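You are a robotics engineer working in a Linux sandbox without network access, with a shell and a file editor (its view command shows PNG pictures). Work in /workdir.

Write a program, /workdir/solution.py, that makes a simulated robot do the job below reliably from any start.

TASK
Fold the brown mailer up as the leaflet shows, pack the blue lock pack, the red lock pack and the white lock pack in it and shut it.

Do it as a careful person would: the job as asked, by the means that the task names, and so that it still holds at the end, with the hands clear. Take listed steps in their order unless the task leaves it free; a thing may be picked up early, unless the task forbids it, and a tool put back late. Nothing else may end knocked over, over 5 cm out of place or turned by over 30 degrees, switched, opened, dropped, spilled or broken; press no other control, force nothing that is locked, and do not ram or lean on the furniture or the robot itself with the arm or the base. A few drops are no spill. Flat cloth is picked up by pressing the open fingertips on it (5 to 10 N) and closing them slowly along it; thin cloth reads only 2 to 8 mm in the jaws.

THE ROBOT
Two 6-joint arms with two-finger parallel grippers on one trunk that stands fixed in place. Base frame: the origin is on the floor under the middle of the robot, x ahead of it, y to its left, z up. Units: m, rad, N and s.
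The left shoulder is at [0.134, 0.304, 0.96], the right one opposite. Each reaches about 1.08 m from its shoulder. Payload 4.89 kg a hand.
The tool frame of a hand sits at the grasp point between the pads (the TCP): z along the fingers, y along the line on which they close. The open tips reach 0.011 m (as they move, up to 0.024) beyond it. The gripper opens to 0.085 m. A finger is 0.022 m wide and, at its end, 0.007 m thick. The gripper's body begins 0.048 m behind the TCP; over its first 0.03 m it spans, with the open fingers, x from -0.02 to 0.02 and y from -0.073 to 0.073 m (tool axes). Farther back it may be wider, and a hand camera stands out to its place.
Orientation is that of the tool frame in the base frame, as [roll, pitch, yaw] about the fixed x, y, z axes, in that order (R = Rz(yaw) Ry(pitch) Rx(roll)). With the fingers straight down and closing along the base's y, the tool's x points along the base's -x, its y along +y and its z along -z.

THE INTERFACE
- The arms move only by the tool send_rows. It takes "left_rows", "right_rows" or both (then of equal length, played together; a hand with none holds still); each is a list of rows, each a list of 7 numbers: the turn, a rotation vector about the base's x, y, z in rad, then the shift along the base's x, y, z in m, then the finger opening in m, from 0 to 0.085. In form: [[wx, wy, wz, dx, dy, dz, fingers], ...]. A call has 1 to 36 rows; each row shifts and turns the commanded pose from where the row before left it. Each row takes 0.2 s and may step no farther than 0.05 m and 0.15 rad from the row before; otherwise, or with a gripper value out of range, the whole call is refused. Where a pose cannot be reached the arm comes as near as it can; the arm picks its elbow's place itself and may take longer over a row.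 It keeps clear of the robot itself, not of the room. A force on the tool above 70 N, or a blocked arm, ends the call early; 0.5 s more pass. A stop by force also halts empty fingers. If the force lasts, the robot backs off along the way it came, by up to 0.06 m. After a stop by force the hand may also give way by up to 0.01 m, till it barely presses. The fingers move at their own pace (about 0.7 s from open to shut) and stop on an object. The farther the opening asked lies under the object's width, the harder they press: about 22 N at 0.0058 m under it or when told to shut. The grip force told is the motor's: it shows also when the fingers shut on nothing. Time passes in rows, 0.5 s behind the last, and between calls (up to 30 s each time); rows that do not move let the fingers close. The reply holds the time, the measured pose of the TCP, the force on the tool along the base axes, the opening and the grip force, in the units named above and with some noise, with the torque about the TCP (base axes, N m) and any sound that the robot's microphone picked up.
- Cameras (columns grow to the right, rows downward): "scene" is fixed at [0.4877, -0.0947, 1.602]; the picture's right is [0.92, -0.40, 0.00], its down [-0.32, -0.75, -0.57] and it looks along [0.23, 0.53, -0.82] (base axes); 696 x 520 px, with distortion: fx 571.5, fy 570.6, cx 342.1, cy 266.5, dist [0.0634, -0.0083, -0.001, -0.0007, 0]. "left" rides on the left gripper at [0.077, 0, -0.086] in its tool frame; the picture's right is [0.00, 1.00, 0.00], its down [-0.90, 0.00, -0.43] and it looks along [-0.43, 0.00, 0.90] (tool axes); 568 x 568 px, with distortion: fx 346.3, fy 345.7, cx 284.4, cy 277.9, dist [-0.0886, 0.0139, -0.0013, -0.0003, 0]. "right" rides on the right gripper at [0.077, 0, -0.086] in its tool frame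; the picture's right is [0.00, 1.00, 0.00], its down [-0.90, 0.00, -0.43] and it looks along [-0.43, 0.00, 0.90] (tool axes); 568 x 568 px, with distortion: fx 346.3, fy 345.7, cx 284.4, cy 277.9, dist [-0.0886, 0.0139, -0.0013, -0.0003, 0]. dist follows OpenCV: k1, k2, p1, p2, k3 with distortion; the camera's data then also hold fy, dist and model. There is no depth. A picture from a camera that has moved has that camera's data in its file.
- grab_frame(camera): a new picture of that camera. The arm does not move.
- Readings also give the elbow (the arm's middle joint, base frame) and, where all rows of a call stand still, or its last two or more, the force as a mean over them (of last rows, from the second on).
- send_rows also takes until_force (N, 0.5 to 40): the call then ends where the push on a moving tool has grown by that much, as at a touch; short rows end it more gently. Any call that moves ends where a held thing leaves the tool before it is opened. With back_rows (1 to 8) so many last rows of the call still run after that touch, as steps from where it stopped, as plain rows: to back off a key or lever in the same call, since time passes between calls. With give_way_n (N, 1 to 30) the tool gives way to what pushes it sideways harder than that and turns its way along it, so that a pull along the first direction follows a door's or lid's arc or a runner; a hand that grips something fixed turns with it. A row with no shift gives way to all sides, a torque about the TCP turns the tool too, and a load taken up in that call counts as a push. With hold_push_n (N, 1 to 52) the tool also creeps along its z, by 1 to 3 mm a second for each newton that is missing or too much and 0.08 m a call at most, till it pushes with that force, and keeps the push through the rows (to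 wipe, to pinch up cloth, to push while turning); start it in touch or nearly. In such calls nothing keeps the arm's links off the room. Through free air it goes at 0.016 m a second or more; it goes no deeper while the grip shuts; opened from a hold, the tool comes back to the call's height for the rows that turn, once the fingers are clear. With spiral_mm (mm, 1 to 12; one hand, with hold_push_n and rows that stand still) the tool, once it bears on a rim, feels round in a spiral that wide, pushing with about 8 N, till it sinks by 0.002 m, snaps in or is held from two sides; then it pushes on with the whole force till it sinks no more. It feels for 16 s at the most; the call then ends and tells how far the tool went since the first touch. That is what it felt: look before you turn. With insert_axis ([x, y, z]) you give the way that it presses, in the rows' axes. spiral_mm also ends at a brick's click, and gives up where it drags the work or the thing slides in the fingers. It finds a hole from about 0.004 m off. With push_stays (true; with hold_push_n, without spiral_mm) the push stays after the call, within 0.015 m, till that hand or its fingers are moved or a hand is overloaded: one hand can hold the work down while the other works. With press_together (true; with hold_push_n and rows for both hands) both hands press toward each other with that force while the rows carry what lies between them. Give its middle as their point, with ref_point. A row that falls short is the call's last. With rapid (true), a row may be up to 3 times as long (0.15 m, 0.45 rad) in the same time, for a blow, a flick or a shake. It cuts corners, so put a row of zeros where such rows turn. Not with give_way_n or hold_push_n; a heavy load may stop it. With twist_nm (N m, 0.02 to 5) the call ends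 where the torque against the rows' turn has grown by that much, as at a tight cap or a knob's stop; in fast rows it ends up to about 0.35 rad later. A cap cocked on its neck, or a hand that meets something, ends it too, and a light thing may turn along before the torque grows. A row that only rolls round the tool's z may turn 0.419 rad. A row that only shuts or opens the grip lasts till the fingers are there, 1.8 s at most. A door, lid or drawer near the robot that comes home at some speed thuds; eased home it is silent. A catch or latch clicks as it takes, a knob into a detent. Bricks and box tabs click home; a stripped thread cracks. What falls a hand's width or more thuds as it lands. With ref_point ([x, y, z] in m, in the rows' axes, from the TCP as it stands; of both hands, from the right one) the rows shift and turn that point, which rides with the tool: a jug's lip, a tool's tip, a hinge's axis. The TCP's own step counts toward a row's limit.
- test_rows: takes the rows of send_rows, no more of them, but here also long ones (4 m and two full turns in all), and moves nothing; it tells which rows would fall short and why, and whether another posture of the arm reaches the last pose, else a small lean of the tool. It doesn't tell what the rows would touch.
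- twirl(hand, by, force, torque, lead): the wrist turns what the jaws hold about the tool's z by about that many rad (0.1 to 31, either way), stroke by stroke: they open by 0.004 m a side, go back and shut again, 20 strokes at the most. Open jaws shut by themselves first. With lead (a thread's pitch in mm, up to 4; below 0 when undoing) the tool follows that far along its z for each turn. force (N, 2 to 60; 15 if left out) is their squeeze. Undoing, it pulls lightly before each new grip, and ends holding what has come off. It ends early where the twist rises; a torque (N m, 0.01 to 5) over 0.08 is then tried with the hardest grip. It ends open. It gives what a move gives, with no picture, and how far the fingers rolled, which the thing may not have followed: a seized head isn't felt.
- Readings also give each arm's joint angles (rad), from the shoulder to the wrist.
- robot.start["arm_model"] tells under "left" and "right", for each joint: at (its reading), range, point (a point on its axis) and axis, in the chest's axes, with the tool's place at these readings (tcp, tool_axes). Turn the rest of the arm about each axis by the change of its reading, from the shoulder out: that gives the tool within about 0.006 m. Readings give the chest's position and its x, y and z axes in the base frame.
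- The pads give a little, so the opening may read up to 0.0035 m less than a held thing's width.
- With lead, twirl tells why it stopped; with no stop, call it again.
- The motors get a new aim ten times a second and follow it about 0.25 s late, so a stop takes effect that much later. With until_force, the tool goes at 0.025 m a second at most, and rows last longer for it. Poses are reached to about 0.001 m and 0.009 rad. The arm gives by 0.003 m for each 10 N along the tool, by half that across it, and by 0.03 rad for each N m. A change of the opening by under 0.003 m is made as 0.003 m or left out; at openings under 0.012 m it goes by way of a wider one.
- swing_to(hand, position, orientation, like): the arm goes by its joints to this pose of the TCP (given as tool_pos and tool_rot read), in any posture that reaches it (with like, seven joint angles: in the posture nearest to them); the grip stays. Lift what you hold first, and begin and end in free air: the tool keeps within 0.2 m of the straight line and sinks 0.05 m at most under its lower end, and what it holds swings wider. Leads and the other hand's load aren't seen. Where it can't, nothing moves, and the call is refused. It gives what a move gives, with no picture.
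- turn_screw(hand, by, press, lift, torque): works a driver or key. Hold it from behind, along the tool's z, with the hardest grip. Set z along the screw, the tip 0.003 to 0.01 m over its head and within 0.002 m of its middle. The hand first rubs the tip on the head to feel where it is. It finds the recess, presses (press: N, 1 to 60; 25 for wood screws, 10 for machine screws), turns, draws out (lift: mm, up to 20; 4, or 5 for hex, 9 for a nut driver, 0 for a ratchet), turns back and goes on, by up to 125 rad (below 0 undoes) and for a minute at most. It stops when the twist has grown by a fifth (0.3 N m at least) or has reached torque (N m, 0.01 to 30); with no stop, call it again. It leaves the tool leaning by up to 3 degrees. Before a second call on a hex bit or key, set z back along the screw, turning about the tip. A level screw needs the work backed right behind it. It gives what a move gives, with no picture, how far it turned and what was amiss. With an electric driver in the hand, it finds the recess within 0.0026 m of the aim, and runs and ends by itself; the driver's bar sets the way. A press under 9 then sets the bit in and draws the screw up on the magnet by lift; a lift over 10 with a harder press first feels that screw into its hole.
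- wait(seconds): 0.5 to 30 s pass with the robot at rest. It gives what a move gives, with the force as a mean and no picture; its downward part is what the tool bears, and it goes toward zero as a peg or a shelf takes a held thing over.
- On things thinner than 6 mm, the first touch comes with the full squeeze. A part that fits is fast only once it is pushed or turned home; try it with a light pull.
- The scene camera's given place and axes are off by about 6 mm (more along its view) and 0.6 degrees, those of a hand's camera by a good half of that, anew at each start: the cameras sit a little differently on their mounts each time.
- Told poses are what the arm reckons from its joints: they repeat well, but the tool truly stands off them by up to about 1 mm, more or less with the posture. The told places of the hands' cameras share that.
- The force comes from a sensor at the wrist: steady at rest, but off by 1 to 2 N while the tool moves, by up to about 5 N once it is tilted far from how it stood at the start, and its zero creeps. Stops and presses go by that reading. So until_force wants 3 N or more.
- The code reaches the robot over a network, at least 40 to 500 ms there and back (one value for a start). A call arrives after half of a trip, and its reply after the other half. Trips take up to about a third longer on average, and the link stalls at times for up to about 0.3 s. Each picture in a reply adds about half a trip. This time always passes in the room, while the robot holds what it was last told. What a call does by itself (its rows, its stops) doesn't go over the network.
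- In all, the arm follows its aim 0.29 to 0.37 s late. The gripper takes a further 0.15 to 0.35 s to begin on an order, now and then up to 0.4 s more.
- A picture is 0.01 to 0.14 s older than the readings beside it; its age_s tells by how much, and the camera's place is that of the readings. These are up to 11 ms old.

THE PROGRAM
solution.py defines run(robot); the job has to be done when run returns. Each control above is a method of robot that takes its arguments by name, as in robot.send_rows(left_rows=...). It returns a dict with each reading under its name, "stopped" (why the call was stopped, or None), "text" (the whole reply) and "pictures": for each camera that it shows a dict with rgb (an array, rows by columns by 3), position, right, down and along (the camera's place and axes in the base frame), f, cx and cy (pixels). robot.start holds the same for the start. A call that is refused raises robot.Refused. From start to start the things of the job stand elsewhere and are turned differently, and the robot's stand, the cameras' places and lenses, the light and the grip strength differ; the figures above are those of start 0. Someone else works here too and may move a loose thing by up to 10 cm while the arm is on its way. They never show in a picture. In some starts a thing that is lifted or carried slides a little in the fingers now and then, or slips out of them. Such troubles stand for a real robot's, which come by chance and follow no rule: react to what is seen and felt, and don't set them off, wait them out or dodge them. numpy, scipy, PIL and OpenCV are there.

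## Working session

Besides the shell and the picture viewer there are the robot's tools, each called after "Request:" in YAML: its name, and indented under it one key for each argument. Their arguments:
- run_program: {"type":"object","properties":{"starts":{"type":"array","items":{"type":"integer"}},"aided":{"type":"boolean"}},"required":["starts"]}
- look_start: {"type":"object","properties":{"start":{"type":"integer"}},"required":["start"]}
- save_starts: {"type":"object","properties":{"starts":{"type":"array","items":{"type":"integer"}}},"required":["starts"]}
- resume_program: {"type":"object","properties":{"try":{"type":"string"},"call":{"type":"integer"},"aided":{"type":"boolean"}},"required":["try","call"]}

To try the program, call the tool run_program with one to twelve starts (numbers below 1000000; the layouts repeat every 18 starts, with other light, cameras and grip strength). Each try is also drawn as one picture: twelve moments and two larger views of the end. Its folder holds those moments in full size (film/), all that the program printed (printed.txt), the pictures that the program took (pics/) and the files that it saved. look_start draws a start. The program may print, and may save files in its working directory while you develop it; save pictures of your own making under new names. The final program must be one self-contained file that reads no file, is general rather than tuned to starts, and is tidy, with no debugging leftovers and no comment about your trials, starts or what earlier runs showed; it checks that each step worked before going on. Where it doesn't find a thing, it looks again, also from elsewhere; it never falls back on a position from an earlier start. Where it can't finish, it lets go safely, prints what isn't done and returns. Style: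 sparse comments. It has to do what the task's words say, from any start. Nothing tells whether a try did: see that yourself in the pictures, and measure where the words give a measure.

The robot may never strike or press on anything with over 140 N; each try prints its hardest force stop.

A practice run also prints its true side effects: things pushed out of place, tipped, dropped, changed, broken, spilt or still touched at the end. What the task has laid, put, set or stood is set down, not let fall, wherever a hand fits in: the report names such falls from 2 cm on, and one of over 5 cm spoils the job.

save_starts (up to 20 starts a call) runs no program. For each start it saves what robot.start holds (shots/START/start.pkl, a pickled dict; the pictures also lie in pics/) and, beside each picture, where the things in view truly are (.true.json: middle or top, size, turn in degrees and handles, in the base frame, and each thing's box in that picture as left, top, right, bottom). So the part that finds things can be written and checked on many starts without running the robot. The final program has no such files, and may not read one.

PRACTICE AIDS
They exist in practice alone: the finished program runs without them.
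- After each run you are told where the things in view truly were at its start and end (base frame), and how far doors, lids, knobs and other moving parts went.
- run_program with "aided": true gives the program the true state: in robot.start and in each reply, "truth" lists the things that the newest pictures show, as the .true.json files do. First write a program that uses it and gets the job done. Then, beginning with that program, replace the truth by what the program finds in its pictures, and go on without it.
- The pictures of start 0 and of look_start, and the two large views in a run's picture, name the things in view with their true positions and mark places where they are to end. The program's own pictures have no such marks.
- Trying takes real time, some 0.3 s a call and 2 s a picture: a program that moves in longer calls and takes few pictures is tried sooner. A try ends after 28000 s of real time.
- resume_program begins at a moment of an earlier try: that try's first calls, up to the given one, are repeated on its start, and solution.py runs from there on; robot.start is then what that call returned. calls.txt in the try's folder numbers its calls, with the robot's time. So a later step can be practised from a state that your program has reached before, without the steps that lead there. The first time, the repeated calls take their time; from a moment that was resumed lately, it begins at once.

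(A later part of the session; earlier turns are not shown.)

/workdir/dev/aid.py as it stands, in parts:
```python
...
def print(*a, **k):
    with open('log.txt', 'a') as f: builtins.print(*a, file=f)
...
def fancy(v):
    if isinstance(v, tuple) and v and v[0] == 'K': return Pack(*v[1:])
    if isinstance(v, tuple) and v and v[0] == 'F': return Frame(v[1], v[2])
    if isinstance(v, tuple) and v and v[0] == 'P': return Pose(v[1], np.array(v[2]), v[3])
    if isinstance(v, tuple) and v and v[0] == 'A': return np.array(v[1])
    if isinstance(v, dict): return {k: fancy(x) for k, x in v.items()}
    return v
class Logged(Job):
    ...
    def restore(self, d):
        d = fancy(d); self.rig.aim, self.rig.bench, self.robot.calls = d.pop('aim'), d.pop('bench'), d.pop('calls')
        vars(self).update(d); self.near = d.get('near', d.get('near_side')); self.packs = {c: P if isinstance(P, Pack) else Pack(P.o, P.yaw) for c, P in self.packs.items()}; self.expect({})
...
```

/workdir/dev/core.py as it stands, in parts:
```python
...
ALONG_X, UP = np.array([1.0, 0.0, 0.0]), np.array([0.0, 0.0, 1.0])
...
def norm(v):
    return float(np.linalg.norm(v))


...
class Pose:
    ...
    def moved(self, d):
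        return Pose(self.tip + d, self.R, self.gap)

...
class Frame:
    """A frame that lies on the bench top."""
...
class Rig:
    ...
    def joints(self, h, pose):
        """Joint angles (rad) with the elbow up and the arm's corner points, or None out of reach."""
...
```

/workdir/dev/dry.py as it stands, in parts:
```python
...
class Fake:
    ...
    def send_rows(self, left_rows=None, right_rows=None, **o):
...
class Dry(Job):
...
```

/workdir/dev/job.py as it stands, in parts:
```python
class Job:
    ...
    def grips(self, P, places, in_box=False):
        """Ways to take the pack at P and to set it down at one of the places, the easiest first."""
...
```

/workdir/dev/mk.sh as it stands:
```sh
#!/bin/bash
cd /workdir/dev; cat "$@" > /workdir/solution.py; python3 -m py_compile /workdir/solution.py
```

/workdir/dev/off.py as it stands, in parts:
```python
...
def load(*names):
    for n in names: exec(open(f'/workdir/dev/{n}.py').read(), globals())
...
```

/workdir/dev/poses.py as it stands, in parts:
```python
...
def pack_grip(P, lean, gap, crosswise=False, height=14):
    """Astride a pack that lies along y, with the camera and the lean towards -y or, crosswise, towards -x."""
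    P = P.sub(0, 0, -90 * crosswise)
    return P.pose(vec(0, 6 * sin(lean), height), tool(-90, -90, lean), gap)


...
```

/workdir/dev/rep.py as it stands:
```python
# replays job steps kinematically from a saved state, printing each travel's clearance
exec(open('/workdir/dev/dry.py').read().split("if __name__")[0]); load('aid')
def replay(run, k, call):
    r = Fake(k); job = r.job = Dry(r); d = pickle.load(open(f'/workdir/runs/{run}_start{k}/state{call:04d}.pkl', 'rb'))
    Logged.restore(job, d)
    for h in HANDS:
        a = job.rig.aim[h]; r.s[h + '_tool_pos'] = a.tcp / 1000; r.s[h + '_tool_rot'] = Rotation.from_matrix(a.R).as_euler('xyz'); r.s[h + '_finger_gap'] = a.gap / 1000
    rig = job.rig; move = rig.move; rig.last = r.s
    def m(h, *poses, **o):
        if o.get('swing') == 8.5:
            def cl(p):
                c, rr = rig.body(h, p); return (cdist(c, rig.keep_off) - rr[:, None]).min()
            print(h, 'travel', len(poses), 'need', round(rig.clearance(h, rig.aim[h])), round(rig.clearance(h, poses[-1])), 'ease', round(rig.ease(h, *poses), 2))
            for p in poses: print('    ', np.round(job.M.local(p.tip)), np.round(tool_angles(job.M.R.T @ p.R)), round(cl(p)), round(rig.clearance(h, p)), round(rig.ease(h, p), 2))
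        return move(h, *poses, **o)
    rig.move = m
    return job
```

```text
truly, at the end (base frame, m): brown mailer middle [0.588, 0.323, 0.741], turned -89.0 degrees; blue lock pack middle [0.888, 0.533, 0.751], turned 10.0 degrees; brown mailer inside top [0.592, 0.323, 0.743], turned -89.0 degrees; red lock pack middle [0.863, 0.027, 0.751], turned -157.0 degrees; white lock pack middle [0.88, 0.129, 0.751], turned -94.0 degrees; brown mailer tuck flap middle [0.676, 0.323, 0.891], turned to -1.2 degrees (shut 90.0, open 0.0); brown mailer right lid wing middle [0.653, 0.23, 0.831], turned to 0.0 degrees (shut 90.0, open 0.0); brown mailer left lid wing middle [0.651, 0.417, 0.831], turned to 0.0 degrees (shut 90.0, open 0.0); brown mailer lid middle [0.652, 0.323, 0.83], turned to -20.0 degrees (shut 90.0, open 0.0); brown mailer right wall top middle [0.588, 0.237, 0.788], turned to 93.9 degrees (shut 90.0, open 0.0); brown mailer right inner wall middle [0.588, 0.241, 0.765], turned to 85.2 degrees (shut 90.0, open 0.0); brown mailer right outer wall middle [0.588, 0.234, 0.765], turned to 89.4 degrees (shut 90.0, open 0.0); brown mailer right front ear middle [0.561, 0.237, 0.764], turned to 89.3 degrees (shut 90.0, open 0.0); brown mailer left front ear middle [0.56, 0.406, 0.764], turned to 92.3 degrees (shut 90.0, open 0.0); brown mailer right back ear middle [0.616, 0.238, 0.764], turned to 89.3 degrees (shut 90.0, open 0.0); brown mailer left back ear middle [0.614, 0.406, 0.764], turned to 94.1 degrees (shut 90.0, open 0.0)
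truly, parts that move: brown mailer left front ear turns from 90 (shut) to 0 (open) degrees: -0 at the start, -63.6 to 158.5 on the way, 92.3 at the end; brown mailer front wall turns from 90 (shut) to 0 (open) degrees: 0 at the start, 0 to 156.2 on the way, 88.7 at the end; brown mailer left outer wall turns from 90 (shut) to 0 (open) degrees: -0 at the start, -0.1 to 1.1 on the way, 1 at the end; brown mailer left wall top turns from 90 (shut) to 0 (open) degrees: 0 at the start, -0.2 to 0 on the way, 0 at the end; brown mailer left inner wall turns from 90 (shut) to 0 (open) degrees: 0 at the start, -0.3 to 0 on the way, -0.2 at the end; brown mailer right front ear turns from 90 (shut) to 0 (open) degrees: -0 at the start, -63.6 to 163.2 on the way, 89.3 at the end; brown mailer left back ear turns from 90 (shut) to 0 (open) degrees: 0 at the start, -65.3 to 161.3 on the way, 94.1 at the end; brown mailer back wall turns from 90 (shut) to 0 (open) degrees: -0 at the start, -0 to 156.6 on the way, 88.6 at the end
FAILED could not roll the left side over roll_side -1 323

start 21: the program ran to its end; ended at 802 s after 343 calls; force stops 0; side effects: none; picture: runs/036_start21/film.png
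truly, at the start (base frame, m): brown mailer middle [0.685, 0.381, 0.741], turned -106.0 degrees; blue lock pack middle [0.686, 0.636, 0.751], turned 92.0 degrees; brown mailer inside top [0.689, 0.38, 0.743], turned -106.0 degrees; red lock pack middle [0.858, 0.132, 0.751], turned 82.0 degrees; white lock pack middle [0.734, 0.122, 0.751], turned -166.0 degrees; brown mailer left front ear middle [0.647, 0.5, 0.741], turned to -0.0 degrees (shut 90.0, open 0.0); brown mailer front wall middle [0.618, 0.4, 0.741], turned to 0.0 degrees (shut 90.0, open 0.0); brown mailer left outer wall middle [0.715, 0.489, 0.741], turned to -0.0 degrees (shut 90.0, open 0.0); brown mailer left wall top middle [0.722, 0.514, 0.741], turned to 0.0 degrees (shut 90.0, open 0.0); black rotor middle [0.667, -0.035, 0.749], turned -78.0 degrees; brown mailer left inner wall middle [0.729, 0.54, 0.741], turned to 0.0 degrees (shut 90.0, open 0.0); brown mailer right front ear middle [0.591, 0.299, 0.741], turned to -0.0 degrees (shut 90.0, open 0.0); brown mailer right inner wall middle [0.64, 0.222, 0.741], turned to 0.0 degrees (shut 90.0, open 0.0); brown mailer left back ear middle [0.779, 0.463, 0.741], turned to 0.0 degrees (shut 90.0, open 0.0); white baffle ring middle [0.677, -0.17, 0.746], turned -90.0 degrees; brown mailer right wall top middle [0.647, 0.247, 0.741], turned to 0.0 degrees (shut 90.0, open 0.0)
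truly, at the end (base frame, m): brown mailer middle [0.588, 0.35, 0.741], turned -90.0 degrees; blue lock pack middle [0.772, 0.641, 0.751], turned 90.0 degrees; brown mailer inside top [0.592, 0.35, 0.743], turned -90.0 degrees; red lock pack middle [0.858, 0.132, 0.751], turned 82.0 degrees; white lock pack middle [0.734, 0.122, 0.751], turned -166.0 degrees; brown mailer tuck flap middle [0.676, 0.35, 0.89], turned to -0.9 degrees (shut 90.0, open 0.0); brown mailer right lid wing middle [0.653, 0.257, 0.831], turned to 0.0 degrees (shut 90.0, open 0.0); brown mailer left lid wing middle [0.652, 0.444, 0.831], turned to 0.0 degrees (shut 90.0, open 0.0); brown mailer lid middle [0.652, 0.35, 0.83], turned to -20.3 degrees (shut 90.0, open 0.0); brown mailer right wall top middle [0.588, 0.265, 0.788], turned to 94.0 degrees (shut 90.0, open 0.0); brown mailer right inner wall middle [0.588, 0.269, 0.765], turned to 85.1 degrees (shut 90.0, open 0.0); brown mailer right outer wall middle [0.588, 0.262, 0.765], turned to 89.4 degrees (shut 90.0, open 0.0); brown mailer right front ear middle [0.561, 0.265, 0.764], turned to 89.3 degrees (shut 90.0, open 0.0); brown mailer left front ear middle [0.56, 0.434, 0.764], turned to 92.2 degrees (shut 90.0, open 0.0); brown mailer right back ear middle [0.615, 0.265, 0.764], turned to 89.3 degrees (shut 90.0, open 0.0); brown mailer left back ear middle [0.614, 0.434, 0.764], turned to 92.1 degrees (shut 90.0, open 0.0)
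truly, parts that move: brown mailer left front ear turns from 90 (shut) to 0 (open) degrees: -0 at the start, -70.3 to 158.1 on the way, 92.2 at the end; brown mailer front wall turns from 90 (shut) to 0 (open) degrees: 0 at the start, 0 to 158.1 on the way, 88.7 at the end; brown mailer left outer wall turns from 90 (shut) to 0 (open) degrees: -0 at the start, -0.1 to 1.1 on the way, 0.7 at the end; brown mailer left wall top turns from 90 (shut) to 0 (open) degrees: 0 at the start, -0.2 to 0.2 on the way, -0.2 at the end; brown mailer left inner wall turns from 90 (shut) to 0 (open) degrees: 0 at the start, -0.4 to 0 on the way, -0.4 at the end; brown mailer right front ear turns from 90 (shut) to 0 (open) degrees: -0 at the start, -70.3 to 160.9 on the way, 89.3 at the end; brown mailer right inner wall turns from 90 (shut) to 0 (open) degrees: 0 at the start, 0 to 109.1 on the way, 85.1 at the end; brown mailer left back ear turns from 90 (shut) to 0 (open) degrees: 0 at the start, -59.1 to 158.1 on the way, 92.1 at the end
FAILED could not roll the left side over roll_side -1 343

start 30: the program ran to its end; ended at 838 s after 333 calls; force stops 0; side effects: none; picture: runs/036_start30/film.png
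truly, at the start (base frame, m): brown mailer middle [0.813, 0.315, 0.741], turned 84.0 degrees; blue lock pack middle [0.748, 0.558, 0.751], turned -107.0 degrees; brown mailer inside top [0.809, 0.315, 0.743], turned 84.0 degrees; red lock pack middle [0.635, 0.147, 0.751], turned -152.0 degrees; white lock pack middle [0.738, 0.069, 0.751], turned 35.0 degrees; black rotor middle [0.667, -0.035, 0.749], turned -78.0 degrees; white baffle ring middle [0.677, -0.17, 0.746], turned -90.0 degrees; brown mailer right lid wing middle [0.684, 0.421, 0.741], turned to 0.0 degrees (shut 90.0, open 0.0); brown mailer tuck flap middle [0.611, 0.335, 0.741], turned to -0.0 degrees (shut 90.0, open 0.0); round metal liner middle [0.797, -0.045, 0.748], turned -90.0 degrees; brown mailer lid middle [0.676, 0.328, 0.741], turned to -0.0 degrees (shut 90.0, open 0.0); brown mailer right back ear middle [0.755, 0.425, 0.741], turned to 0.0 degrees (shut 90.0, open 0.0); brown mailer left lid wing middle [0.666, 0.235, 0.741], turned to 0.0 degrees (shut 90.0, open 0.0); clear drum middle [0.827, -0.19, 0.78], turned -90.0 degrees; brown mailer left inner wall middle [0.797, 0.151, 0.741], turned to 0.0 degrees (shut 90.0, open 0.0); brown mailer left back ear middle [0.735, 0.217, 0.741], turned to 0.0 degrees (shut 90.0, open 0.0)
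truly, at the end (base frame, m): brown mailer middle [0.582, 0.317, 0.741], turned -90.0 degrees; blue lock pack middle [0.748, 0.558, 0.751], turned -107.0 degrees; brown mailer inside top [0.586, 0.317, 0.743], turned -90.0 degrees; red lock pack middle [0.837, 0.06, 0.751], turned -90.0 degrees; white lock pack middle [0.738, 0.069, 0.751], turned 35.0 degrees; brown mailer tuck flap middle [0.673, 0.318, 0.889], turned to -1.1 degrees (shut 90.0, open 0.0); brown mailer right lid wing middle [0.648, 0.224, 0.83], turned to 0.0 degrees (shut 90.0, open 0.0); brown mailer left lid wing middle [0.647, 0.411, 0.831], turned to -0.0 degrees (shut 90.0, open 0.0); brown mailer lid middle [0.647, 0.318, 0.83], turned to -21.6 degrees (shut 90.0, open 0.0); brown mailer right wall top middle [0.583, 0.232, 0.788], turned to 94.1 degrees (shut 90.0, open 0.0); brown mailer right inner wall middle [0.583, 0.236, 0.765], turned to 85.0 degrees (shut 90.0, open 0.0); brown mailer right outer wall middle [0.583, 0.229, 0.765], turned to 89.4 degrees (shut 90.0, open 0.0); brown mailer right front ear middle [0.556, 0.232, 0.764], turned to 89.3 degrees (shut 90.0, open 0.0); brown mailer left front ear middle [0.554, 0.401, 0.764], turned to 92.3 degrees (shut 90.0, open 0.0); brown mailer right back ear middle [0.61, 0.232, 0.764], turned to 89.3 degrees (shut 90.0, open 0.0); brown mailer left back ear middle [0.609, 0.402, 0.764], turned to 92.0 degrees (shut 90.0, open 0.0)
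truly, parts that move: brown mailer right lid wing turns from 90 (shut) to 0 (open) degrees: 0 at the start, 0 to 0 on the way, 0 at the end; brown mailer tuck flap turns from 90 (shut) to 0 (open) degrees: -0 at the start, -1.2 to 1.4 on the way, -1.1 at the end; brown mailer lid turns from 90 (shut) to 0 (open) degrees: -0 at the start, -43.2 to 5.7 on the way, -21.6 at the end; brown mailer right back ear turns from 90 (shut) to 0 (open) degrees: 0 at the start, -62.2 to 159.7 on the way, 89.3 at the end; brown mailer left lid wing turns from 90 (shut) to 0 (open) degrees: 0 at the start, 0 to 0 on the way, -0 at the end; brown mailer left inner wall turns from 90 (shut) to 0 (open) degrees: 0 at the start, -0.2 to 0 on the way, 0 at the end; brown mailer left back ear turns from 90 (shut) to 0 (open) degrees: 0 at the start, -62.2 to 157.6 on the way, 92 at the end; brown mailer left wall top turns from 90 (shut) to 0 (open) degrees: 0 at the start, -0.1 to 0.2 on the way, 0.2 at the end
FAILED could not roll the left side over roll_side -1 333

start 32: the program ran to its end; ended at 1129 s after 471 calls; force stops 0; side effects: red lock pack on the floor; picture: runs/036_start32/film.png
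truly, at the start (base frame, m): brown mailer middle [0.789, -0.205, 0.741], turned -125.0 degrees; blue lock pack middle [1.005, -0.103, 0.751], turned 36.0 degrees; brown mailer inside top [0.792, -0.207, 0.743], turned -125.0 degrees; red lock pack middle [0.552, -0.335, 0.751], turned -66.0 degrees; white lock pack middle [0.692, -0.455, 0.751], turned 51.0 degrees; black rotor middle [0.447, -0.496, 0.749], turned -123.0 degrees; white baffle ring middle [0.359, -0.599, 0.746], turned -135.0 degrees; round metal liner middle [0.532, -0.595, 0.748], turned -135.0 degrees; brown mailer right inner wall middle [0.695, -0.34, 0.741], turned to 0.0 degrees (shut 90.0, open 0.0); brown mailer right front ear middle [0.673, -0.251, 0.741], turned to -0.0 degrees (shut 90.0, open 0.0); brown mailer right wall top middle [0.71, -0.319, 0.741], turned to 0.0 degrees (shut 90.0, open 0.0); clear drum middle [0.45, -0.719, 0.78], turned -135.0 degrees; brown mailer right outer wall middle [0.725, -0.297, 0.741], turned to -0.0 degrees (shut 90.0, open 0.0); brown mailer right back ear middle [0.785, -0.33, 0.741], turned to 0.0 degrees (shut 90.0, open 0.0); brown mailer left front ear middle [0.792, -0.08, 0.741], turned to -0.0 degrees (shut 90.0, open 0.0); brown mailer front wall middle [0.732, -0.165, 0.741], turned to 0.0 degrees (shut 90.0, open 0.0)
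truly, at the end (base frame, m): brown mailer middle [0.747, -0.161, 0.741], turned -120.0 degrees; blue lock pack middle [0.77, -0.13, 0.754], turned -120.0 degrees; brown mailer inside top [0.75, -0.163, 0.743], turned -120.0 degrees; red lock pack middle [0.392, -0.187, 0.011], turned -153.0 degrees; white lock pack middle [0.692, -0.455, 0.751], turned 51.0 degrees; brown mailer tuck flap middle [0.814, -0.2, 0.887], turned to 52.6 degrees (shut 90.0, open 0.0); brown mailer lid middle [0.805, -0.195, 0.829], turned to -25.4 degrees (shut 90.0, open 0.0); brown mailer left lid wing middle [0.829, -0.122, 0.837], turned to 96.3 degrees (shut 90.0, open 0.0); brown mailer right lid wing middle [0.755, -0.253, 0.837], turned to 95.7 degrees (shut 90.0, open 0.0); brown mailer back wall middle [0.787, -0.185, 0.765], turned to 89.3 degrees (shut 90.0, open 0.0); brown mailer left wall top middle [0.789, -0.087, 0.788], turned to 94.7 degrees (shut 90.0, open 0.0); brown mailer right wall top middle [0.704, -0.235, 0.788], turned to 94.1 degrees (shut 90.0, open 0.0); brown mailer right back ear middle [0.728, -0.249, 0.764], turned to 89.3 degrees (shut 90.0, open 0.0); brown mailer left inner wall middle [0.787, -0.091, 0.765], turned to 84.4 degrees (shut 90.0, open 0.0); brown mailer right inner wall middle [0.706, -0.232, 0.765], turned to 85.0 degrees (shut 90.0, open 0.0); brown mailer left outer wall middle [0.79, -0.085, 0.765], turned to 89.4 degrees (shut 90.0, open 0.0)
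truly, parts that move: brown mailer right inner wall turns from 90 (shut) to 0 (open) degrees: 0 at the start, 0 to 108.3 on the way, 85 at the end; brown mailer right front ear turns from 90 (shut) to 0 (open) degrees: -0 at the start, -65.9 to 161.6 on the way, 89.3 at the end; brown mailer right wall top turns from 90 (shut) to 0 (open) degrees: 0 at the start, 0 to 95.6 on the way, 94.1 at the end; brown mailer right outer wall turns from 90 (shut) to 0 (open) degrees: -0 at the start, -0 to 91.1 on the way, 89.4 at the end; brown mailer right back ear turns from 90 (shut) to 0 (open) degrees: 0 at the start, -72.3 to 159.3 on the way, 89.3 at the end; brown mailer left front ear turns from 90 (shut) to 0 (open) degrees: -0 at the start, -65.9 to 156.9 on the way, 89.3 at the end; brown mailer front wall turns from 90 (shut) to 0 (open) degrees: 0 at the start, 0 to 156.8 on the way, 89.5 at the end; brown mailer left outer wall turns from 90 (shut) to 0 (open) degrees: -0 at the start, -0.1 to 90.7 on the way, 89.4 at the end
FAILED could not pack the red lock pack pack red 471

start 34: the program ran to its end; ended at 779 s after 317 calls; force stops 0; side effects: none; picture: runs/036_start34/film.png
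truly, at the start (base frame, m): brown mailer middle [0.716, -0.356, 0.741], turned -60.0 degrees; blue lock pack middle [0.837, -0.091, 0.751], turned 100.0 degrees; brown mailer inside top [0.72, -0.354, 0.743], turned -60.0 degrees; red lock pack middle [0.852, -0.619, 0.751], turned 21.0 degrees; white lock pack middle [0.663, -0.603, 0.751], turned -175.0 degrees; brown mailer left inner wall middle [0.634, -0.213, 0.741], turned to 0.0 degrees (shut 90.0, open 0.0); steel press lever middle [0.649, 0.083, 0.755], turned -172.0 degrees; brown mailer left wall top middle [0.647, -0.235, 0.741], turned to 0.0 degrees (shut 90.0, open 0.0); pivot pin middle [0.729, 0.033, 0.77], turned 90.0 degrees; brown mailer left front ear middle [0.605, -0.299, 0.741], turned to -0.0 degrees (shut 90.0, open 0.0); brown mailer left outer wall middle [0.66, -0.258, 0.741], turned to -0.0 degrees (shut 90.0, open 0.0); black thumb nut middle [0.733, 0.1, 0.766], turned 90.0 degrees; brown mailer left back ear middle [0.724, -0.231, 0.741], turned to 0.0 degrees (shut 90.0, open 0.0); red lever ball middle [0.782, 0.03, 0.773], turned 90.0 degrees; brown mailer front wall middle [0.656, -0.39, 0.741], turned to 0.0 degrees (shut 90.0, open 0.0); flat tooling block middle [0.757, 0.085, 0.754], turned -90.0 degrees
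truly, at the end (base frame, m): brown mailer middle [0.581, -0.359, 0.741], turned -91.0 degrees; blue lock pack middle [0.837, -0.091, 0.751], turned 100.0 degrees; brown mailer inside top [0.585, -0.359, 0.743], turned -91.0 degrees; red lock pack middle [0.852, -0.619, 0.751], turned 21.0 degrees; white lock pack middle [0.669, -0.702, 0.751], turned -174.0 degrees; brown mailer right lid wing middle [0.657, -0.453, 0.827], turned to 0.0 degrees (shut 90.0, open 0.0); brown mailer tuck flap middle [0.691, -0.36, 0.883], turned to -1.2 degrees (shut 90.0, open 0.0); brown mailer left lid wing middle [0.66, -0.266, 0.828], turned to 0.0 degrees (shut 90.0, open 0.0); brown mailer lid middle [0.658, -0.36, 0.827], turned to -21.0 degrees (shut 90.0, open 0.0); brown mailer left front ear middle [0.555, -0.274, 0.764], turned to 92.1 degrees (shut 90.0, open 0.0); brown mailer right front ear middle [0.552, -0.442, 0.764], turned to 93.6 degrees (shut 90.0, open 0.0); brown mailer left back ear middle [0.613, -0.275, 0.766], turned to 92.2 degrees (shut 90.0, open 0.0); brown mailer right back ear middle [0.611, -0.442, 0.766], turned to 94.5 degrees (shut 90.0, open 0.0); brown mailer front wall middle [0.534, -0.358, 0.765], turned to 87.1 degrees (shut 90.0, open 0.0); brown mailer back wall middle [0.632, -0.359, 0.765], turned to 80.9 degrees (shut 90.0, open 0.0); brown mailer left outer wall middle [0.583, -0.247, 0.742], turned to 0.1 degrees (shut 90.0, open 0.0)
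truly, parts that move: brown mailer left inner wall turns from 90 (shut) to 0 (open) degrees: 0 at the start, 0 to 0 on the way, -0 at the end; brown mailer left wall top turns from 90 (shut) to 0 (open) degrees: 0 at the start, 0 to 0.2 on the way, 0.2 at the end; brown mailer left front ear turns from 90 (shut) to 0 (open) degrees: -0 at the start, -73.1 to 157.8 on the way, 92.1 at the end; brown mailer left outer wall turns from 90 (shut) to 0 (open) degrees: -0 at the start, -0 to 0.1 on the way, 0.1 at the end; brown mailer left back ear turns from 90 (shut) to 0 (open) degrees: 0 at the start, -61.9 to 158.1 on the way, 92.2 at the end; brown mailer front wall turns from 90 (shut) to 0 (open) degrees: 0 at the start, 0 to 158.9 on the way, 87.1 at the end; brown mailer left lid wing turns from 90 (shut) to 0 (open) degrees: 0 at the start, 0 to 0 on the way, 0 at the end; brown mailer lid turns from 90 (shut) to 0 (open) degrees: -0 at the start, -43.2 to 5.6 on the way, -21 at the end
FAILED could not roll the right side over roll_side 1 317
```

```bash
cd /workdir/runs; for k in 22 29 25 34; do echo == $k; tail -13 036_start$k/log.txt | cut -c1-150; done; echo; echo == 32; tail -22 036_start32/log.txt | cut -c1-150
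```

```text
== 22
[272 t=644 r15] lock_side 1 24: B[11. 11.] 0 off(0,0,0) tilt=0 Rt=94 Ri=85
   [280] row 8 (left hand): touch; the commanded pose now l
roll the left side over: the left hand was stopped: stopped in row 8 (left hand): the force on the tool changed by as much as was asked; the commanded
[289 t=678 r16] roll_side -1: B[11. 12.] 0 off(0,1,0) tilt=0 
   [297] row 8 (left hand): touch; the commanded pose now l
roll the left side over: the left hand was stopped: stopped in row 8 (left hand): the force on the tool changed by as much as was asked; the commanded
[306 t=713 r17] roll_side -1: B[11. 12.] 0 off(0,0,0) tilt=0 
   [315] row 7 (left hand): touch; the commanded pose now l
roll the left side over: the left hand was stopped: stopped in row 7 (left hand): the force on the tool changed by as much as was asked; the commanded
[324 t=749 r18] roll_side -1: B[10. 13.] 0 off(-1,1,0) tilt=0 
   [333] row 7 (left hand): touch; the commanded pose now l
roll the left side over: the left hand was stopped: stopped in row 7 (left hand): the force on the tool changed by as much as was asked; the commanded
[342 t=785 r19] roll_side -1: B[10. 13.] 0 off(0,0,0) tilt=0 
== 29
[107 t=220 r9] fold_wall 1 158: B[-11.  36.] 90 off(0,-1,1) tilt=0 ba=92 li=-23 Lbe=-37 Rbe=-37
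   [115] row 7 (right hand): touch; the commanded pose now 
raise the front wall: the right hand was stopped: stopped in row 7 (right hand): the force on the tool changed by as much as was asked; the commanded 
[127 t=263 r10] fold_wall -1 158: B[-12.  36.] 90 off(1,1,0) tilt=0 ba=82
   [135] row 8 (right hand): touch; the commanded pose now 
raise the front wall: the right hand was stopped: stopped in row 8 (right hand): the force on the tool changed by as much as was asked; the commanded 
[147 t=306 r11] fold_wall -1 160: B[-13.  37.] 90 off(1,1,0) tilt=0 
   [155] row 7 (right hand): touch; the commanded pose now 
raise the front wall: the right hand was stopped: stopped in row 7 (right hand): the force on the tool changed by as much as was asked; the commanded 
[167 t=349 r12] fold_wall -1 162: B[-13.  38.] 90 off(1,1,0) tilt=0 
   [175] row 8 (right hand): touch; the commanded pose now 
raise the front wall: the right hand was stopped: stopped in row 8 (right hand): the force on the tool changed by as much as was asked; the commanded 
[187 t=392 r13] fold_wall -1 164: B[-14.  39.] 90 off(1,1,0) tilt=0 
== 25
[101 t=225 r7] fold_wall 1 158: B[-3. 37.] 90 off(1,0,0) tilt=0 ba=90 li=-21 Lbe=-35 Rbe=-35
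   [109] row 7 (right hand): touch; the commanded pose now 
raise the front wall: the right hand was stopped: stopped in row 7 (right hand): the force on the tool changed by as much as was asked; the commanded 
[121 t=273 r8] fold_wall -1 158: B[-3. 37.] 90 off(0,0,0) tilt=0 ba=82
   [129] row 8 (right hand): touch; the commanded pose now 
raise the front wall: the right hand was stopped: stopped in row 8 (right hand): the force on the tool changed by as much as was asked; the commanded 
[141 t=321 r9] fold_wall -1 160: B[-4. 38.] 90 off(1,1,0) tilt=0 
   [149] row 9 (right hand): touch; the commanded pose now 
raise the front wall: the right hand was stopped: stopped in row 9 (right hand): the force on the tool changed by as much as was asked; the commanded 
[161 t=369 r10] fold_wall -1 162: B[-5. 38.] 89 off(-0,1,-1) tilt=0 
   [169] row 8 (right hand): touch; the commanded pose now 
raise the front wall: the right hand was stopped: stopped in row 8 (right hand): the force on the tool changed by as much as was asked; the commanded 
[181 t=417 r11] fold_wall -1 164: B[-6. 39.] 89 off(1,1,0) tilt=0 
== 34
[249 t=629 r15] fold_ears 1 162: B[ 2. 13.] -1 off(1,1,-1) tilt=0 Rfe=94 Rbe=95
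   [257] row 7 (right hand): touch; the commanded pose now 
roll the right side over: the right hand was stopped: stopped in row 7 (right hand): the force on the tool changed by as much as was asked; the comman
[266 t=666 r16] roll_side 1: B[ 2. 13.] -1 off(0,0,0) tilt=0 
   [274] row 6 (right hand): touch; the commanded pose now 
roll the right side over: the right hand was stopped: stopped in row 6 (right hand): the force on the tool changed by as much as was asked; the comman
[283 t=704 r17] roll_side 1: B[ 3. 13.] -1 off(1,0,0) tilt=0 
   [291] row 7 (right hand): touch; the commanded pose now 
roll the right side over: the right hand was stopped: stopped in row 7 (right hand): the force on the tool changed by as much as was asked; the comman
[300 t=740 r18] roll_side 1: B[ 3. 13.] -1 off(0,0,0) tilt=0 
   [308] row 7 (right hand): touch; the commanded pose now 
roll the right side over: the right hand was stopped: stopped in row 7 (right hand): the force on the tool changed by as much as was asked; the comman
[317 t=777 r19] roll_side 1: B[ 3. 13.] -1 off(0,0,0) tilt=0 

== 32
[231 t=594 r14] roll_side 1: B[-30.  12.] 0 off(0,0,0) tilt=0 Rfe=89 Rbe=89 Ro=90 Rt=76 Ri=103
   [236]  heard: click
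[244 t=618 r15] lock_side 1 24: B[-29.  12.] 0 off(1,-0,0) tilt=0 Rt=94 Ri=85
[256 t=649 r16] carry: B[110.  11.] 0 off(-0,0,0) tilt=0 
[286 t=720 r17] roll_side -1: B[110.  11.] 0 off(0,0,0) tilt=0 ba=89 Lfe=89 Lbe=89 Lo=90 Lt=77 Li=102
   [291]  heard: click
[302 t=751 r18] lock_side -1 24: B[110.  11.] 0 off(0,0,0) tilt=0 Lt=95 Li=84
[316 t=782 r19] carry: B[-1. 72.] 15 off(-1,-2,0) tilt=0 
[341 t=842 r20] fold_wing -1 163: B[-1. 71.] 16 off(-1,-0,1) tilt=0 li=-26 Lw=96
[365 t=903 r21] fold_tuck 115: B[-1. 71.] 16 off(0,0,0) tilt=0 li=-24 tu=53
[390 t=966 r22] fold_wing 1 163: B[-1. 71.] 15 off(0,0,-1) tilt=0 Rw=96
   [400] row 9 (right hand): touch; the commanded pose now 
put -0.2 34.0
[411 t=1009 r24] pack blue: B[-1. 71.] 15 off(0,0,0) tilt=0 
pack the red lock pack: the left hand was stopped: out of reach
[426 t=1038 r26] pack red: B[-1. 71.] 15 off(0,0,0) tilt=0 
pack the red lock pack: the left hand was stopped: out of reach
[441 t=1068 r28] pack red: B[-1. 71.] 15 off(0,0,0) tilt=0 
pack the red lock pack: the left hand was stopped: out of reach
[456 t=1098 r30] pack red: B[-1. 71.] 15 off(0,0,0) tilt=0 
pack the red lock pack: the left hand was stopped: out of reach
[471 t=1128 r32] pack red: B[-1. 71.] 15 off(0,0,0) tilt=0 
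```

```bash
cd /workdir/runs; head -22 036_start32/log.txt | cut -c1-150; for k in 22 29 28 31 25 20 21 30 34; do echo == $k; grep -E "drag|pack |put|aside|carry|thud" 036_start$k/log.txt | cut -c1-110 | sed 's/tilt=0//' | head -20; done
```

```text
edge 570.1 -135.14 [-414, -414, -304, -444, -414] 15 -1 1
   [37] row 6 (right hand): touch; the commanded pose now 
put -0.4 66.0
[44 t=117 r5] move_aside blue: B[ -0. 132.] 10 off(0,0,0) tilt=0 
[60 t=152 r6] drag: B[-15.  65.] 70 off(15,23,-9) tilt=0 
[75 t=181 r7] drag: B[-3. 38.] 91 off(3,3,1) tilt=0 
[102 t=257 r8] fold_wall 1 158: B[-1. 38.] 92 off(-0,-1,1) tilt=0 ba=93 li=-24 Lbe=-40 Rbe=-40
[129 t=333 r9] fold_wall -1 158: B[-2. 41.] 92 off(2,1,0) tilt=0 fr=92 ba=83 Lfe=-33
   [133]  heard: thud
[140 t=359 r10] carry: B[109.  12.] 0 off(-1,1,0) tilt=0 Lbe=-38 Rfe=-33
   pack red [-200.  -86. -729.] -87 180
[166 t=429 r11] fold_ears -1 162: B[109.  12.] 0 off(0,0,0) tilt=0 fr=86 Lfe=92 Lbe=94
[178 t=460 r12] carry: B[-30.  11.] 0 off(0,0,0) tilt=0 
[204 t=529 r13] fold_ears 1 162: B[-30.  12.] 0 off(-1,1,0) tilt=0 ba=84 Rfe=95 Rbe=93
[231 t=594 r14] roll_side 1: B[-30.  12.] 0 off(0,0,0) tilt=0 Rfe=89 Rbe=89 Ro=90 Rt=76 Ri=103
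   [236]  heard: click
[244 t=618 r15] lock_side 1 24: B[-29.  12.] 0 off(1,-0,0) tilt=0 Rt=94 Ri=85
[256 t=649 r16] carry: B[110.  11.] 0 off(-0,0,0) tilt=0 
[286 t=720 r17] roll_side -1: B[110.  11.] 0 off(0,0,0) tilt=0 ba=89 Lfe=89 Lbe=89 Lo=90 Lt=77 Li=102
   [291]  heard: click
[302 t=751 r18] lock_side -1 24: B[110.  11.] 0 off(0,0,0) tilt=0 Lt=95 Li=84
[316 t=782 r19] carry: B[-1. 72.] 15 off(-1,-2,0) tilt=0 
== 22
[43 t=102 r4] drag: B[ 17. 145.] 158 off(11,-22,11)  
[58 t=133 r5] drag: B[15. 51.] 94 off(10,-13,1)  
[74 t=161 r6] drag: B[ 2. 36.] 89 off(1,-2,-1)  
[181 t=434 r11] carry: B[10. 11.] 0 off(0,0,0)  Rfe=-40
== 29
   pack moved blue [-75.  13.   0.] 31
put 22.5 34.0
move the blue pack out of the way: the pack does not go down to its place
[49 t=102 r6] move_aside blue: B[ -0. 126.] 40 off(0,0,0)  
   pack blue [-4. -4. 11.] 177 0
[64 t=129 r7] drag: B[-18.  44.] 90 off(9,8,0)  
[79 t=153 r8] drag: B[-13.  36.] 89 off(1,3,-1)  
== 28
[42 t=105 r4] drag: B[ 2. 61.] 49 off(9,17,-9)  
[57 t=135 r5] drag: B[-5. 40.] 90 off(5,5,0)  
[124 t=316 r8] carry: B[ 0. 11.] 0 off(0,-0,0)  Lbe=-32 Rfe=-37
[274 t=667 r15] carry: B[-0. 61.] 0 off(-0,-1,0)  
put -0.1 34.1
[369 t=889 r20] pack blue: B[-0. 60.] -2 off(0,0,0)  
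put -1.5 34.1
[390 t=936 r22] pack red: B[-0. 60.] -2 off(0,0,0)  
   pack blue [-14.  -1.  11.] -5 0
   pack red [-14.  -0.  11.] 0 0
put -0.0 34.1
[412 t=981 r24] pack white: B[-0. 60.] -2 off(0,0,0)  
   pack red [-3.  1. 11.] -2 0
== 31
put 0.2 34.0
[44 t=94 r5] move_aside red: B[  0. 213.] 157 off(0,0,0)  
[59 t=120 r6] drag: B[12. 47.] 90 off(12,-12,0)  
[74 t=143 r7] drag: B[ 3. 37.] 90 off(2,-3,0)  
[140 t=294 r10] carry: B[81. 10.] 0 off(1,-1,0)  Rfe=-34
[178 t=380 r12] carry: B[-31.  12.] 0 off(9,1,0)  fr=90
[257 t=536 r16] carry: B[78. 11.] 0 off(-2,-0,0)  fr=91 ba=89
[351 t=708 r21] carry: B[-0. 71.] 15 off(-1,-2,0)  
put -1.0 34.0
put -0.6 34.0
[462 t=929 r27] pack blue: B[-2. 68.] 15 off(-3,-4,0)  
put -0.1 34.0
[483 t=962 r29] pack red: B[-2. 68.] 15 off(0,0,0)  
   pack blue [-17.   1.  11.] 173 0
   pack red [-15.   1.  11.] 0 0
put -0.2 34.0
[504 t=995 r31] pack white: B[-2. 68.] 15 off(0,0,0)  
== 25
[42 t=98 r4] drag: B[ 6. 80.] 32 off(10,22,-12)  
[57 t=126 r5] drag: B[-9. 43.] 90 off(8,9,-0)  
[72 t=152 r6] drag: B[-3. 36.] 90 off(1,3,-0)  
== 20
move the white pack out of the way: the left hand was stopped on its way: stopped in row 16 (left hand): the h
[44 t=102 r5] move_aside white: B[  0. 145.] 1 off(0,0,0)  
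   pack white [-1.  2. 11.] -4 0
[60 t=135 r6] drag: B[-5. 76.] 60 off(14,21,-10)  
[76 t=165 r7] drag: B[-2. 40.] 90 off(5,2,-0)  
[142 t=339 r10] carry: B[-1. 12.] -0 off(-1,1,-0)  Lbe=-31 Rfe=-35
== 21
put 0.0 34.0
[44 t=102 r5] move_aside blue: B[ -0. 109.] -16 off(0,0,0)  
[60 t=134 r6] drag: B[ 5. 64.] 48 off(8,16,-6)  
[75 t=163 r7] drag: B[-4. 41.] 91 off(6,4,1)  
[183 t=444 r12] carry: B[30. 11.] 0 off(-0,0,0)  Lbe=-29 Rfe=-40
== 30
put -0.4 33.9
[44 t=115 r5] move_aside red: B[  1. 243.] 174 off(0,0,0)  
[59 t=151 r6] drag: B[20. 91.] 106 off(7,-15,-1)  
[74 t=182 r7] drag: B[ 2. 39.] 89 off(4,-2,-1)  
[89 t=213 r8] drag: B[ 0. 36.] 90 off(1,-0,0)  
[155 t=401 r11] carry: B[-1. 11.] 0 off(-1,-0,0)  Lbe=-32 Rfe=-35
== 34
move the white pack out of the way: the white pack is not in the fingers
[41 t=100 r5] move_aside white: B[ -0. 148.] 30 off(0,0,0)  
   pack white [ 3. 99. 11.] 1 0
[56 t=131 r6] drag: B[-8. 84.] -33 off(-8,19,7)  
[71 t=162 r7] drag: B[ 7. 42.] -91 off(-7,7,-1)  
[197 t=496 r13] carry: B[ 1. 12.] 0 off(1,1,0)  Lfe=-42 Rbe=-31
```

```bash
cd /workdir/runs; head -8 036_start29/log.txt | cut -c1-200; head -5 036_start20/log.txt | cut -c1-300; sed -n 26,46p 036_start29/calls.txt | tr '\n' ';'; ls 036_start29/film 036_start29/pics | grep -v json | tr '\n' ' ' | cut -c1-900
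```

```text
edge 573.8 -135.11 [-357, -367, -277, -437, -357] 10 -1 1
   pack moved blue [-75.  13.   0.] 31
put 22.5 34.0
move the blue pack out of the way: the pack does not go down to its place
[49 t=102 r6] move_aside blue: B[ -0. 126.] 40 off(0,0,0) tilt=0 
   pack blue [-4. -4. 11.] 177 0
[64 t=129 r7] drag: B[-18.  44.] 90 off(9,8,0) tilt=0 
[79 t=153 r8] drag: B[-13.  36.] 89 off(1,3,-1) tilt=0 
edge 575.1 -89.71 [-320, -320, -320, -320, -320] 0 -1 -1
   [36] row 16 (left hand): the held thing left the tool; 
move the white pack out of the way: the left hand was stopped on its way: stopped in row 16 (left hand): the held thing left the tool; the commanded pose is now the measured one
   [37] row 4 (left hand): touch; the commanded pose now l
[44 t=102 r5] move_aside white: B[  0. 145.] 1 off(0,0,0) tilt=0 
26 61.2 s grab_frame;27 64.0 s send_rows;28 70.4 s send_rows;29 75.7 s send_rows;30 75.9 s grab_frame;31 76.1 s grab_frame;32 77.7 s send_rows;33 77.9 s grab_frame;34 78.1 s grab_frame;35 79.8 s send_rows;36 82.1 s send_rows;37 84.1 s send_rows;38 85.2 s send_rows;39 89.0 s send_rows;40 90.3 s send_rows;41 91.3 s send_rows;42 93.0 s send_rows;43 94.4 s send_rows;44 96.1 s send_rows;45 99.5 s send_rows;46 101.7 s send_rows;036_start29/film: 00_0s.png 01_20s.png 02_58s.png 03_76s.png 04_96s.png 05_115s.png 06_146s.png 07_182s.png 08_229s.png 09_272s.png 10_344s.png 11_392s.png  036_start29/pics: 000_left.png 000_right.png 000_scene.png 004_scene.png 007_left.png 009_left.png 012_left.png 014_left.png 018_right.png 021_right.png 023_right.png 026_right.png 030_left.png 034_right.png 041_right.png 042_scene.png 044_right.png 045_scene.png 062_left.png 063_right.png 064_scene.png 081_left.png 082_right.png 083_scene.png 098_left.png 099_right.png 100_scene.png 128_left.png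 129_right.png 130_scene.png 133_right.png 151_left.png 152_right.png 153_scene.png 156_right.png 173_left.png 174_right.png 175_scene.png 178_right.png 195_left.png 196_right.png 197_scene.png 200_right.png 217_left.png 218_right.png 219_scene.png 222_right.png 
```

```bash
cd /workdir/runs; python3 - <<'E'
import cv2, numpy as np
ims=[cv2.resize(cv2.imread(f'036_start29/{f}'),(520,390)) for f in ('film/03_76s.png','film/04_96s.png')]+[cv2.resize(cv2.imread('036_start29/pics/044_right.png'),(390,390))]
cv2.imwrite('/tmp/a.png',np.hstack(ims))
E
```

```text
(no output)
```

View /tmp/a.png

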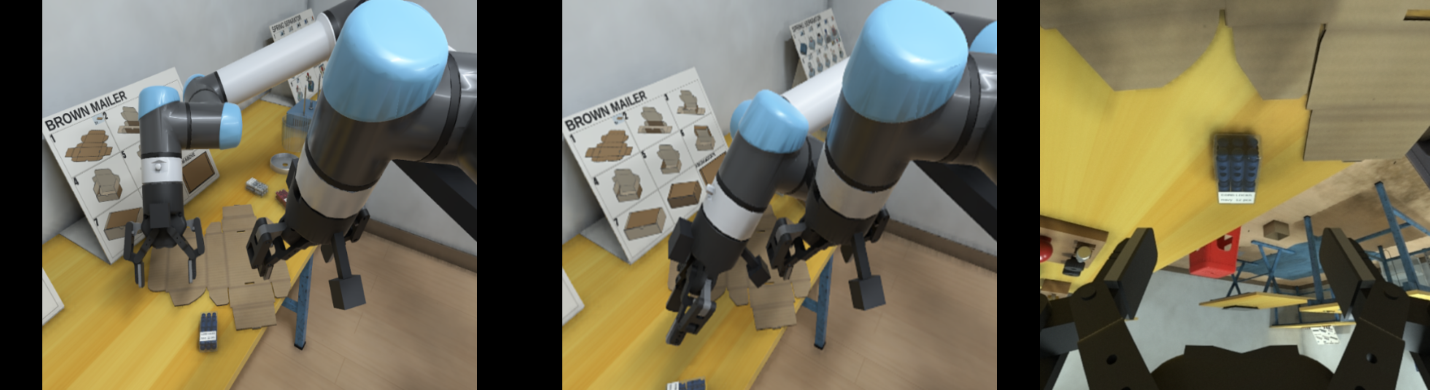

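```bash
cd /workdir/dev; python3 - <<'E'
exec(open('/workdir/dev/rep.py').read())
d=fancy(pickle.load(open('/workdir/runs/036_start29/state0049.pkl','rb')))
print(d['packs']['blue'].o, d['packs']['blue'].yaw)
r=pickle.load(open('/workdir/runs/036_start29/rec005.pkl','rb')); print(r['kind'], r['base'])
st=fancy(r['state']); job=Dry(Fake(11)); Logged.restore(job, r['state']); job.rig.base=r['base']
P=job.packs['blue']; print(P.o,P.yaw)
place=Frame(d['packs']['blue'].o, 90)
for g in job.grips(P,[place])[:3]:
    print(g[:5]); put=pack_grip(place,g[3],28,g[4]); 
    for z in (30,20,0): print(job.rig.joints(g[1],put.moved(z*UP))[0].round(2), norm(put.moved(z*UP).tcp-r['base'][g[1]]))
E
grep -n "short" ../runs/0*/printed.txt | head -5
```

```text
(no output)
```

```bash
cd /workdir/dev; cat > /tmp/q.py <<'E'
exec(open('/workdir/dev/rep.py').read())
import builtins; pr=builtins.print
d=fancy(pickle.load(open('/workdir/runs/036_start29/state0049.pkl','rb')))
pr(d['packs']['blue'].o, d['packs']['blue'].yaw)
r=pickle.load(open('/workdir/runs/036_start29/rec005.pkl','rb')); pr(r['kind'], r['base'])
job=Dry(Fake(11)); Logged.restore(job, r['state']); job.rig.base=r['base']
P=job.packs['blue']; pr(P.o,P.yaw)
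for yaw in (90,-90):
  place=Frame(d['packs']['blue'].o, yaw)
  for g in job.grips(P,[place])[:2]:
    pr(g[:5]); put=pack_grip(place,g[3],28,g[4]); 
    for z in (30,20,0): pr(job.rig.joints(g[1],put.moved(z*UP))[0].round(2), norm(put.moved(z*UP).tcp-r['base'][g[1]]))
E
python3 /tmp/q.py; rm -f log.txt
```

```text
[943.  30. 740.] 87.0
pack {'left': array([ 59.9, 420. , 959.9]), 'right': array([  59.9, -420. ,  959.9])}
[860. -64. 740.] 171.0
(0.08000000000000002, 'right', 180, 32, False)
[0.39 1.26 0.65 2.44 1.77 0.33] 995.1163990546074
[0.39 1.27 0.65 2.45 1.77 0.33] 996.73167389563
[0.39 1.3  0.65 2.47 1.77 0.33] 1000.2543646020926
(np.float64(0.049710244951970295), 'left', 0, 32, False)
[0.32 1.17 0.85 2.55 1.74 0.28] 969.4620403437201
[0.32 1.18 0.85 2.56 1.74 0.28] 971.119987306813
[0.32 1.21 0.85 2.59 1.74 0.28] 974.7352429791056
```

```bash
cd /workdir/dev; cat > s3.py <<'E'
def run(robot):
    r = robot.send_rows(right_rows=[[0,0,0,0,0,-0.005,0.028]]*2+[[0,0,0,0,0,-0.006,0.028]]*4, until_force=4)
    print(r['text'])
    print(robot.test_rows(right_rows=[[0,0,0,0,0,-0.006,0.028]]*4)['text'])
E
./mk.sh s3.py
```

```text
(no output)
```

Request:
resume_program:
  try: "036_start29"
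  call: 39

```text
start 29: the program ran to its end; ended at 91 s after 2 calls; force stops 0; side effects: navy lock pack is still touched; picture: runs/037_start29/film.png
truly, at the start (base frame, m): brown mailer middle [0.747, -0.244, 0.741], turned -95.0 degrees; blue lock pack middle [0.935, -0.077, 0.751], turned 172.0 degrees; brown mailer inside top [0.751, -0.244, 0.743], turned -95.0 degrees; red lock pack middle [0.59, -0.411, 0.751], turned -164.0 degrees; white lock pack middle [0.657, -0.485, 0.751], turned 38.0 degrees; black rotor middle [0.447, -0.496, 0.749], turned -123.0 degrees; white baffle ring middle [0.359, -0.599, 0.746], turned -135.0 degrees; brown mailer left front ear middle [0.689, -0.133, 0.741], turned to -0.0 degrees (shut 90.0, open 0.0); round metal liner middle [0.532, -0.595, 0.748], turned -135.0 degrees; clear drum middle [0.45, -0.719, 0.78], turned -135.0 degrees; brown mailer left inner wall middle [0.763, -0.08, 0.741], turned to 0.0 degrees (shut 90.0, open 0.0); brown mailer left wall top middle [0.761, -0.106, 0.741], turned to -0.0 degrees (shut 90.0, open 0.0); brown mailer left outer wall middle [0.758, -0.132, 0.741], turned to -0.0 degrees (shut 90.0, open 0.0); brown mailer front wall middle [0.678, -0.237, 0.741], turned to 0.0 degrees (shut 90.0, open 0.0); brown mailer left back ear middle [0.826, -0.146, 0.741], turned to 0.0 degrees (shut 90.0, open 0.0); brown mailer right front ear middle [0.669, -0.342, 0.741], turned to -0.0 degrees (shut 90.0, open 0.0)
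truly, at the end (base frame, m): brown mailer middle [0.747, -0.244, 0.741], turned -95.0 degrees; blue lock pack middle [0.943, 0.027, 0.773], turned 90.0 degrees; brown mailer inside top [0.751, -0.244, 0.743], turned -95.0 degrees; red lock pack middle [0.59, -0.411, 0.751], turned -164.0 degrees; pivot pin middle [1.104, 0.073, 0.77], turned 45.0 degrees; brown mailer left lid wing middle [0.895, -0.164, 0.741], turned to 0.0 degrees (shut 90.0, open 0.0); red lever ball middle [1.14, 0.034, 0.773], turned 45.0 degrees; steel press lever middle [1.083, 0.165, 0.755], turned 143.0 degrees; brown mailer left inner wall middle [0.763, -0.08, 0.741], turned to 0.0 degrees (shut 90.0, open 0.0); brown mailer left back ear middle [0.826, -0.146, 0.741], turned to 0.0 degrees (shut 90.0, open 0.0); brown mailer left wall top middle [0.761, -0.106, 0.741], turned to -0.0 degrees (shut 90.0, open 0.0); flat tooling block middle [1.161, 0.091, 0.754], turned -135.0 degrees; black thumb nut middle [1.155, 0.118, 0.766], turned 45.0 degrees; brown mailer left outer wall middle [0.758, -0.132, 0.741], turned to -0.0 degrees (shut 90.0, open 0.0); amber finger guard middle [1.211, 0.098, 0.778], turned -135.0 degrees; black thumb nut middle [1.194, 0.157, 0.766], turned 45.0 degrees
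truly, parts that move: brown mailer left front ear turns from 90 (shut) to 0 (open) degrees: -0 at the start, -0 to -0 on the way, -0 at the end; brown mailer left inner wall turns from 90 (shut) to 0 (open) degrees: 0 at the start, 0 to 0 on the way, 0 at the end; brown mailer left wall top turns from 90 (shut) to 0 (open) degrees: -0 at the start, -0 to -0 on the way, -0 at the end; brown mailer left outer wall turns from 90 (shut) to 0 (open) degrees: -0 at the start, -0 to -0 on the way, -0 at the end; brown mailer front wall turns from 90 (shut) to 0 (open) degrees: 0 at the start, 0 to 0 on the way, 0 at the end; brown mailer left back ear turns from 90 (shut) to 0 (open) degrees: 0 at the start, 0 to 0 on the way, 0 at the end; brown mailer right front ear turns from 90 (shut) to 0 (open) degrees: -0 at the start, -0 to -0 on the way, -0 at the end; brown mailer left lid wing turns from 90 (shut) to 0 (open) degrees: 0 at the start, 0 to 0 on the way, 0 at the end
time: 90.3
left_tool_pos: [0.7433, 0.0748, 0.9904]
left_tool_rot: [-3.138, 0.435, 1.654]
left_ft_force: [2.0, 0.5, 0.6]
left_moment: [-0.02, 0.24, -0.08]
left_finger_gap: 0.0853
left_grasp_force: 0.1
left_joint angles: [0.159, 0.578, 0.0, 1.295, 1.981, 1.15, -1.306]
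left_elbow: [0.2879, 0.3759, 1.3159]
right_tool_pos: [0.9369, 0.0255, 0.7945]
right_tool_rot: [3.14, 0.56, 3.14]
right_ft_force: [0.6, -0.3, 0.9]
right_moment: [0.02, 0.15, 0.01]
right_finger_gap: 0.034
right_grasp_force: 20.6
right_joint angles: [0.382, 1.272, 0.0, 0.651, 2.45, 1.768, 0.33]
right_elbow: [0.434, -0.2618, 1.085]
right hand out of reach, approached as far as the arm can: row 3 (row 3: the arm would meet the other arm; short by 0.006 m and 0.0 rad)
right joints allow a turn about the tool's z of: [2.618, -3.316]
chest position: [-0.0001, -0.0, 0.9599]
chest axes: [[1.0, 0.0, 0.0], [0.0, 1.0, 0.0], [0.0, 0.0, 1.0]]
right hand would fall short: row 1, 2, 3, 4 (row 1: the arm would meet the other arm; short by 0.006 m and 0.0 rad; no clear posture reaches the last pose from here; it does with the tool turned by [0.227, 0.0, 0.14] rad about the base axes)
```

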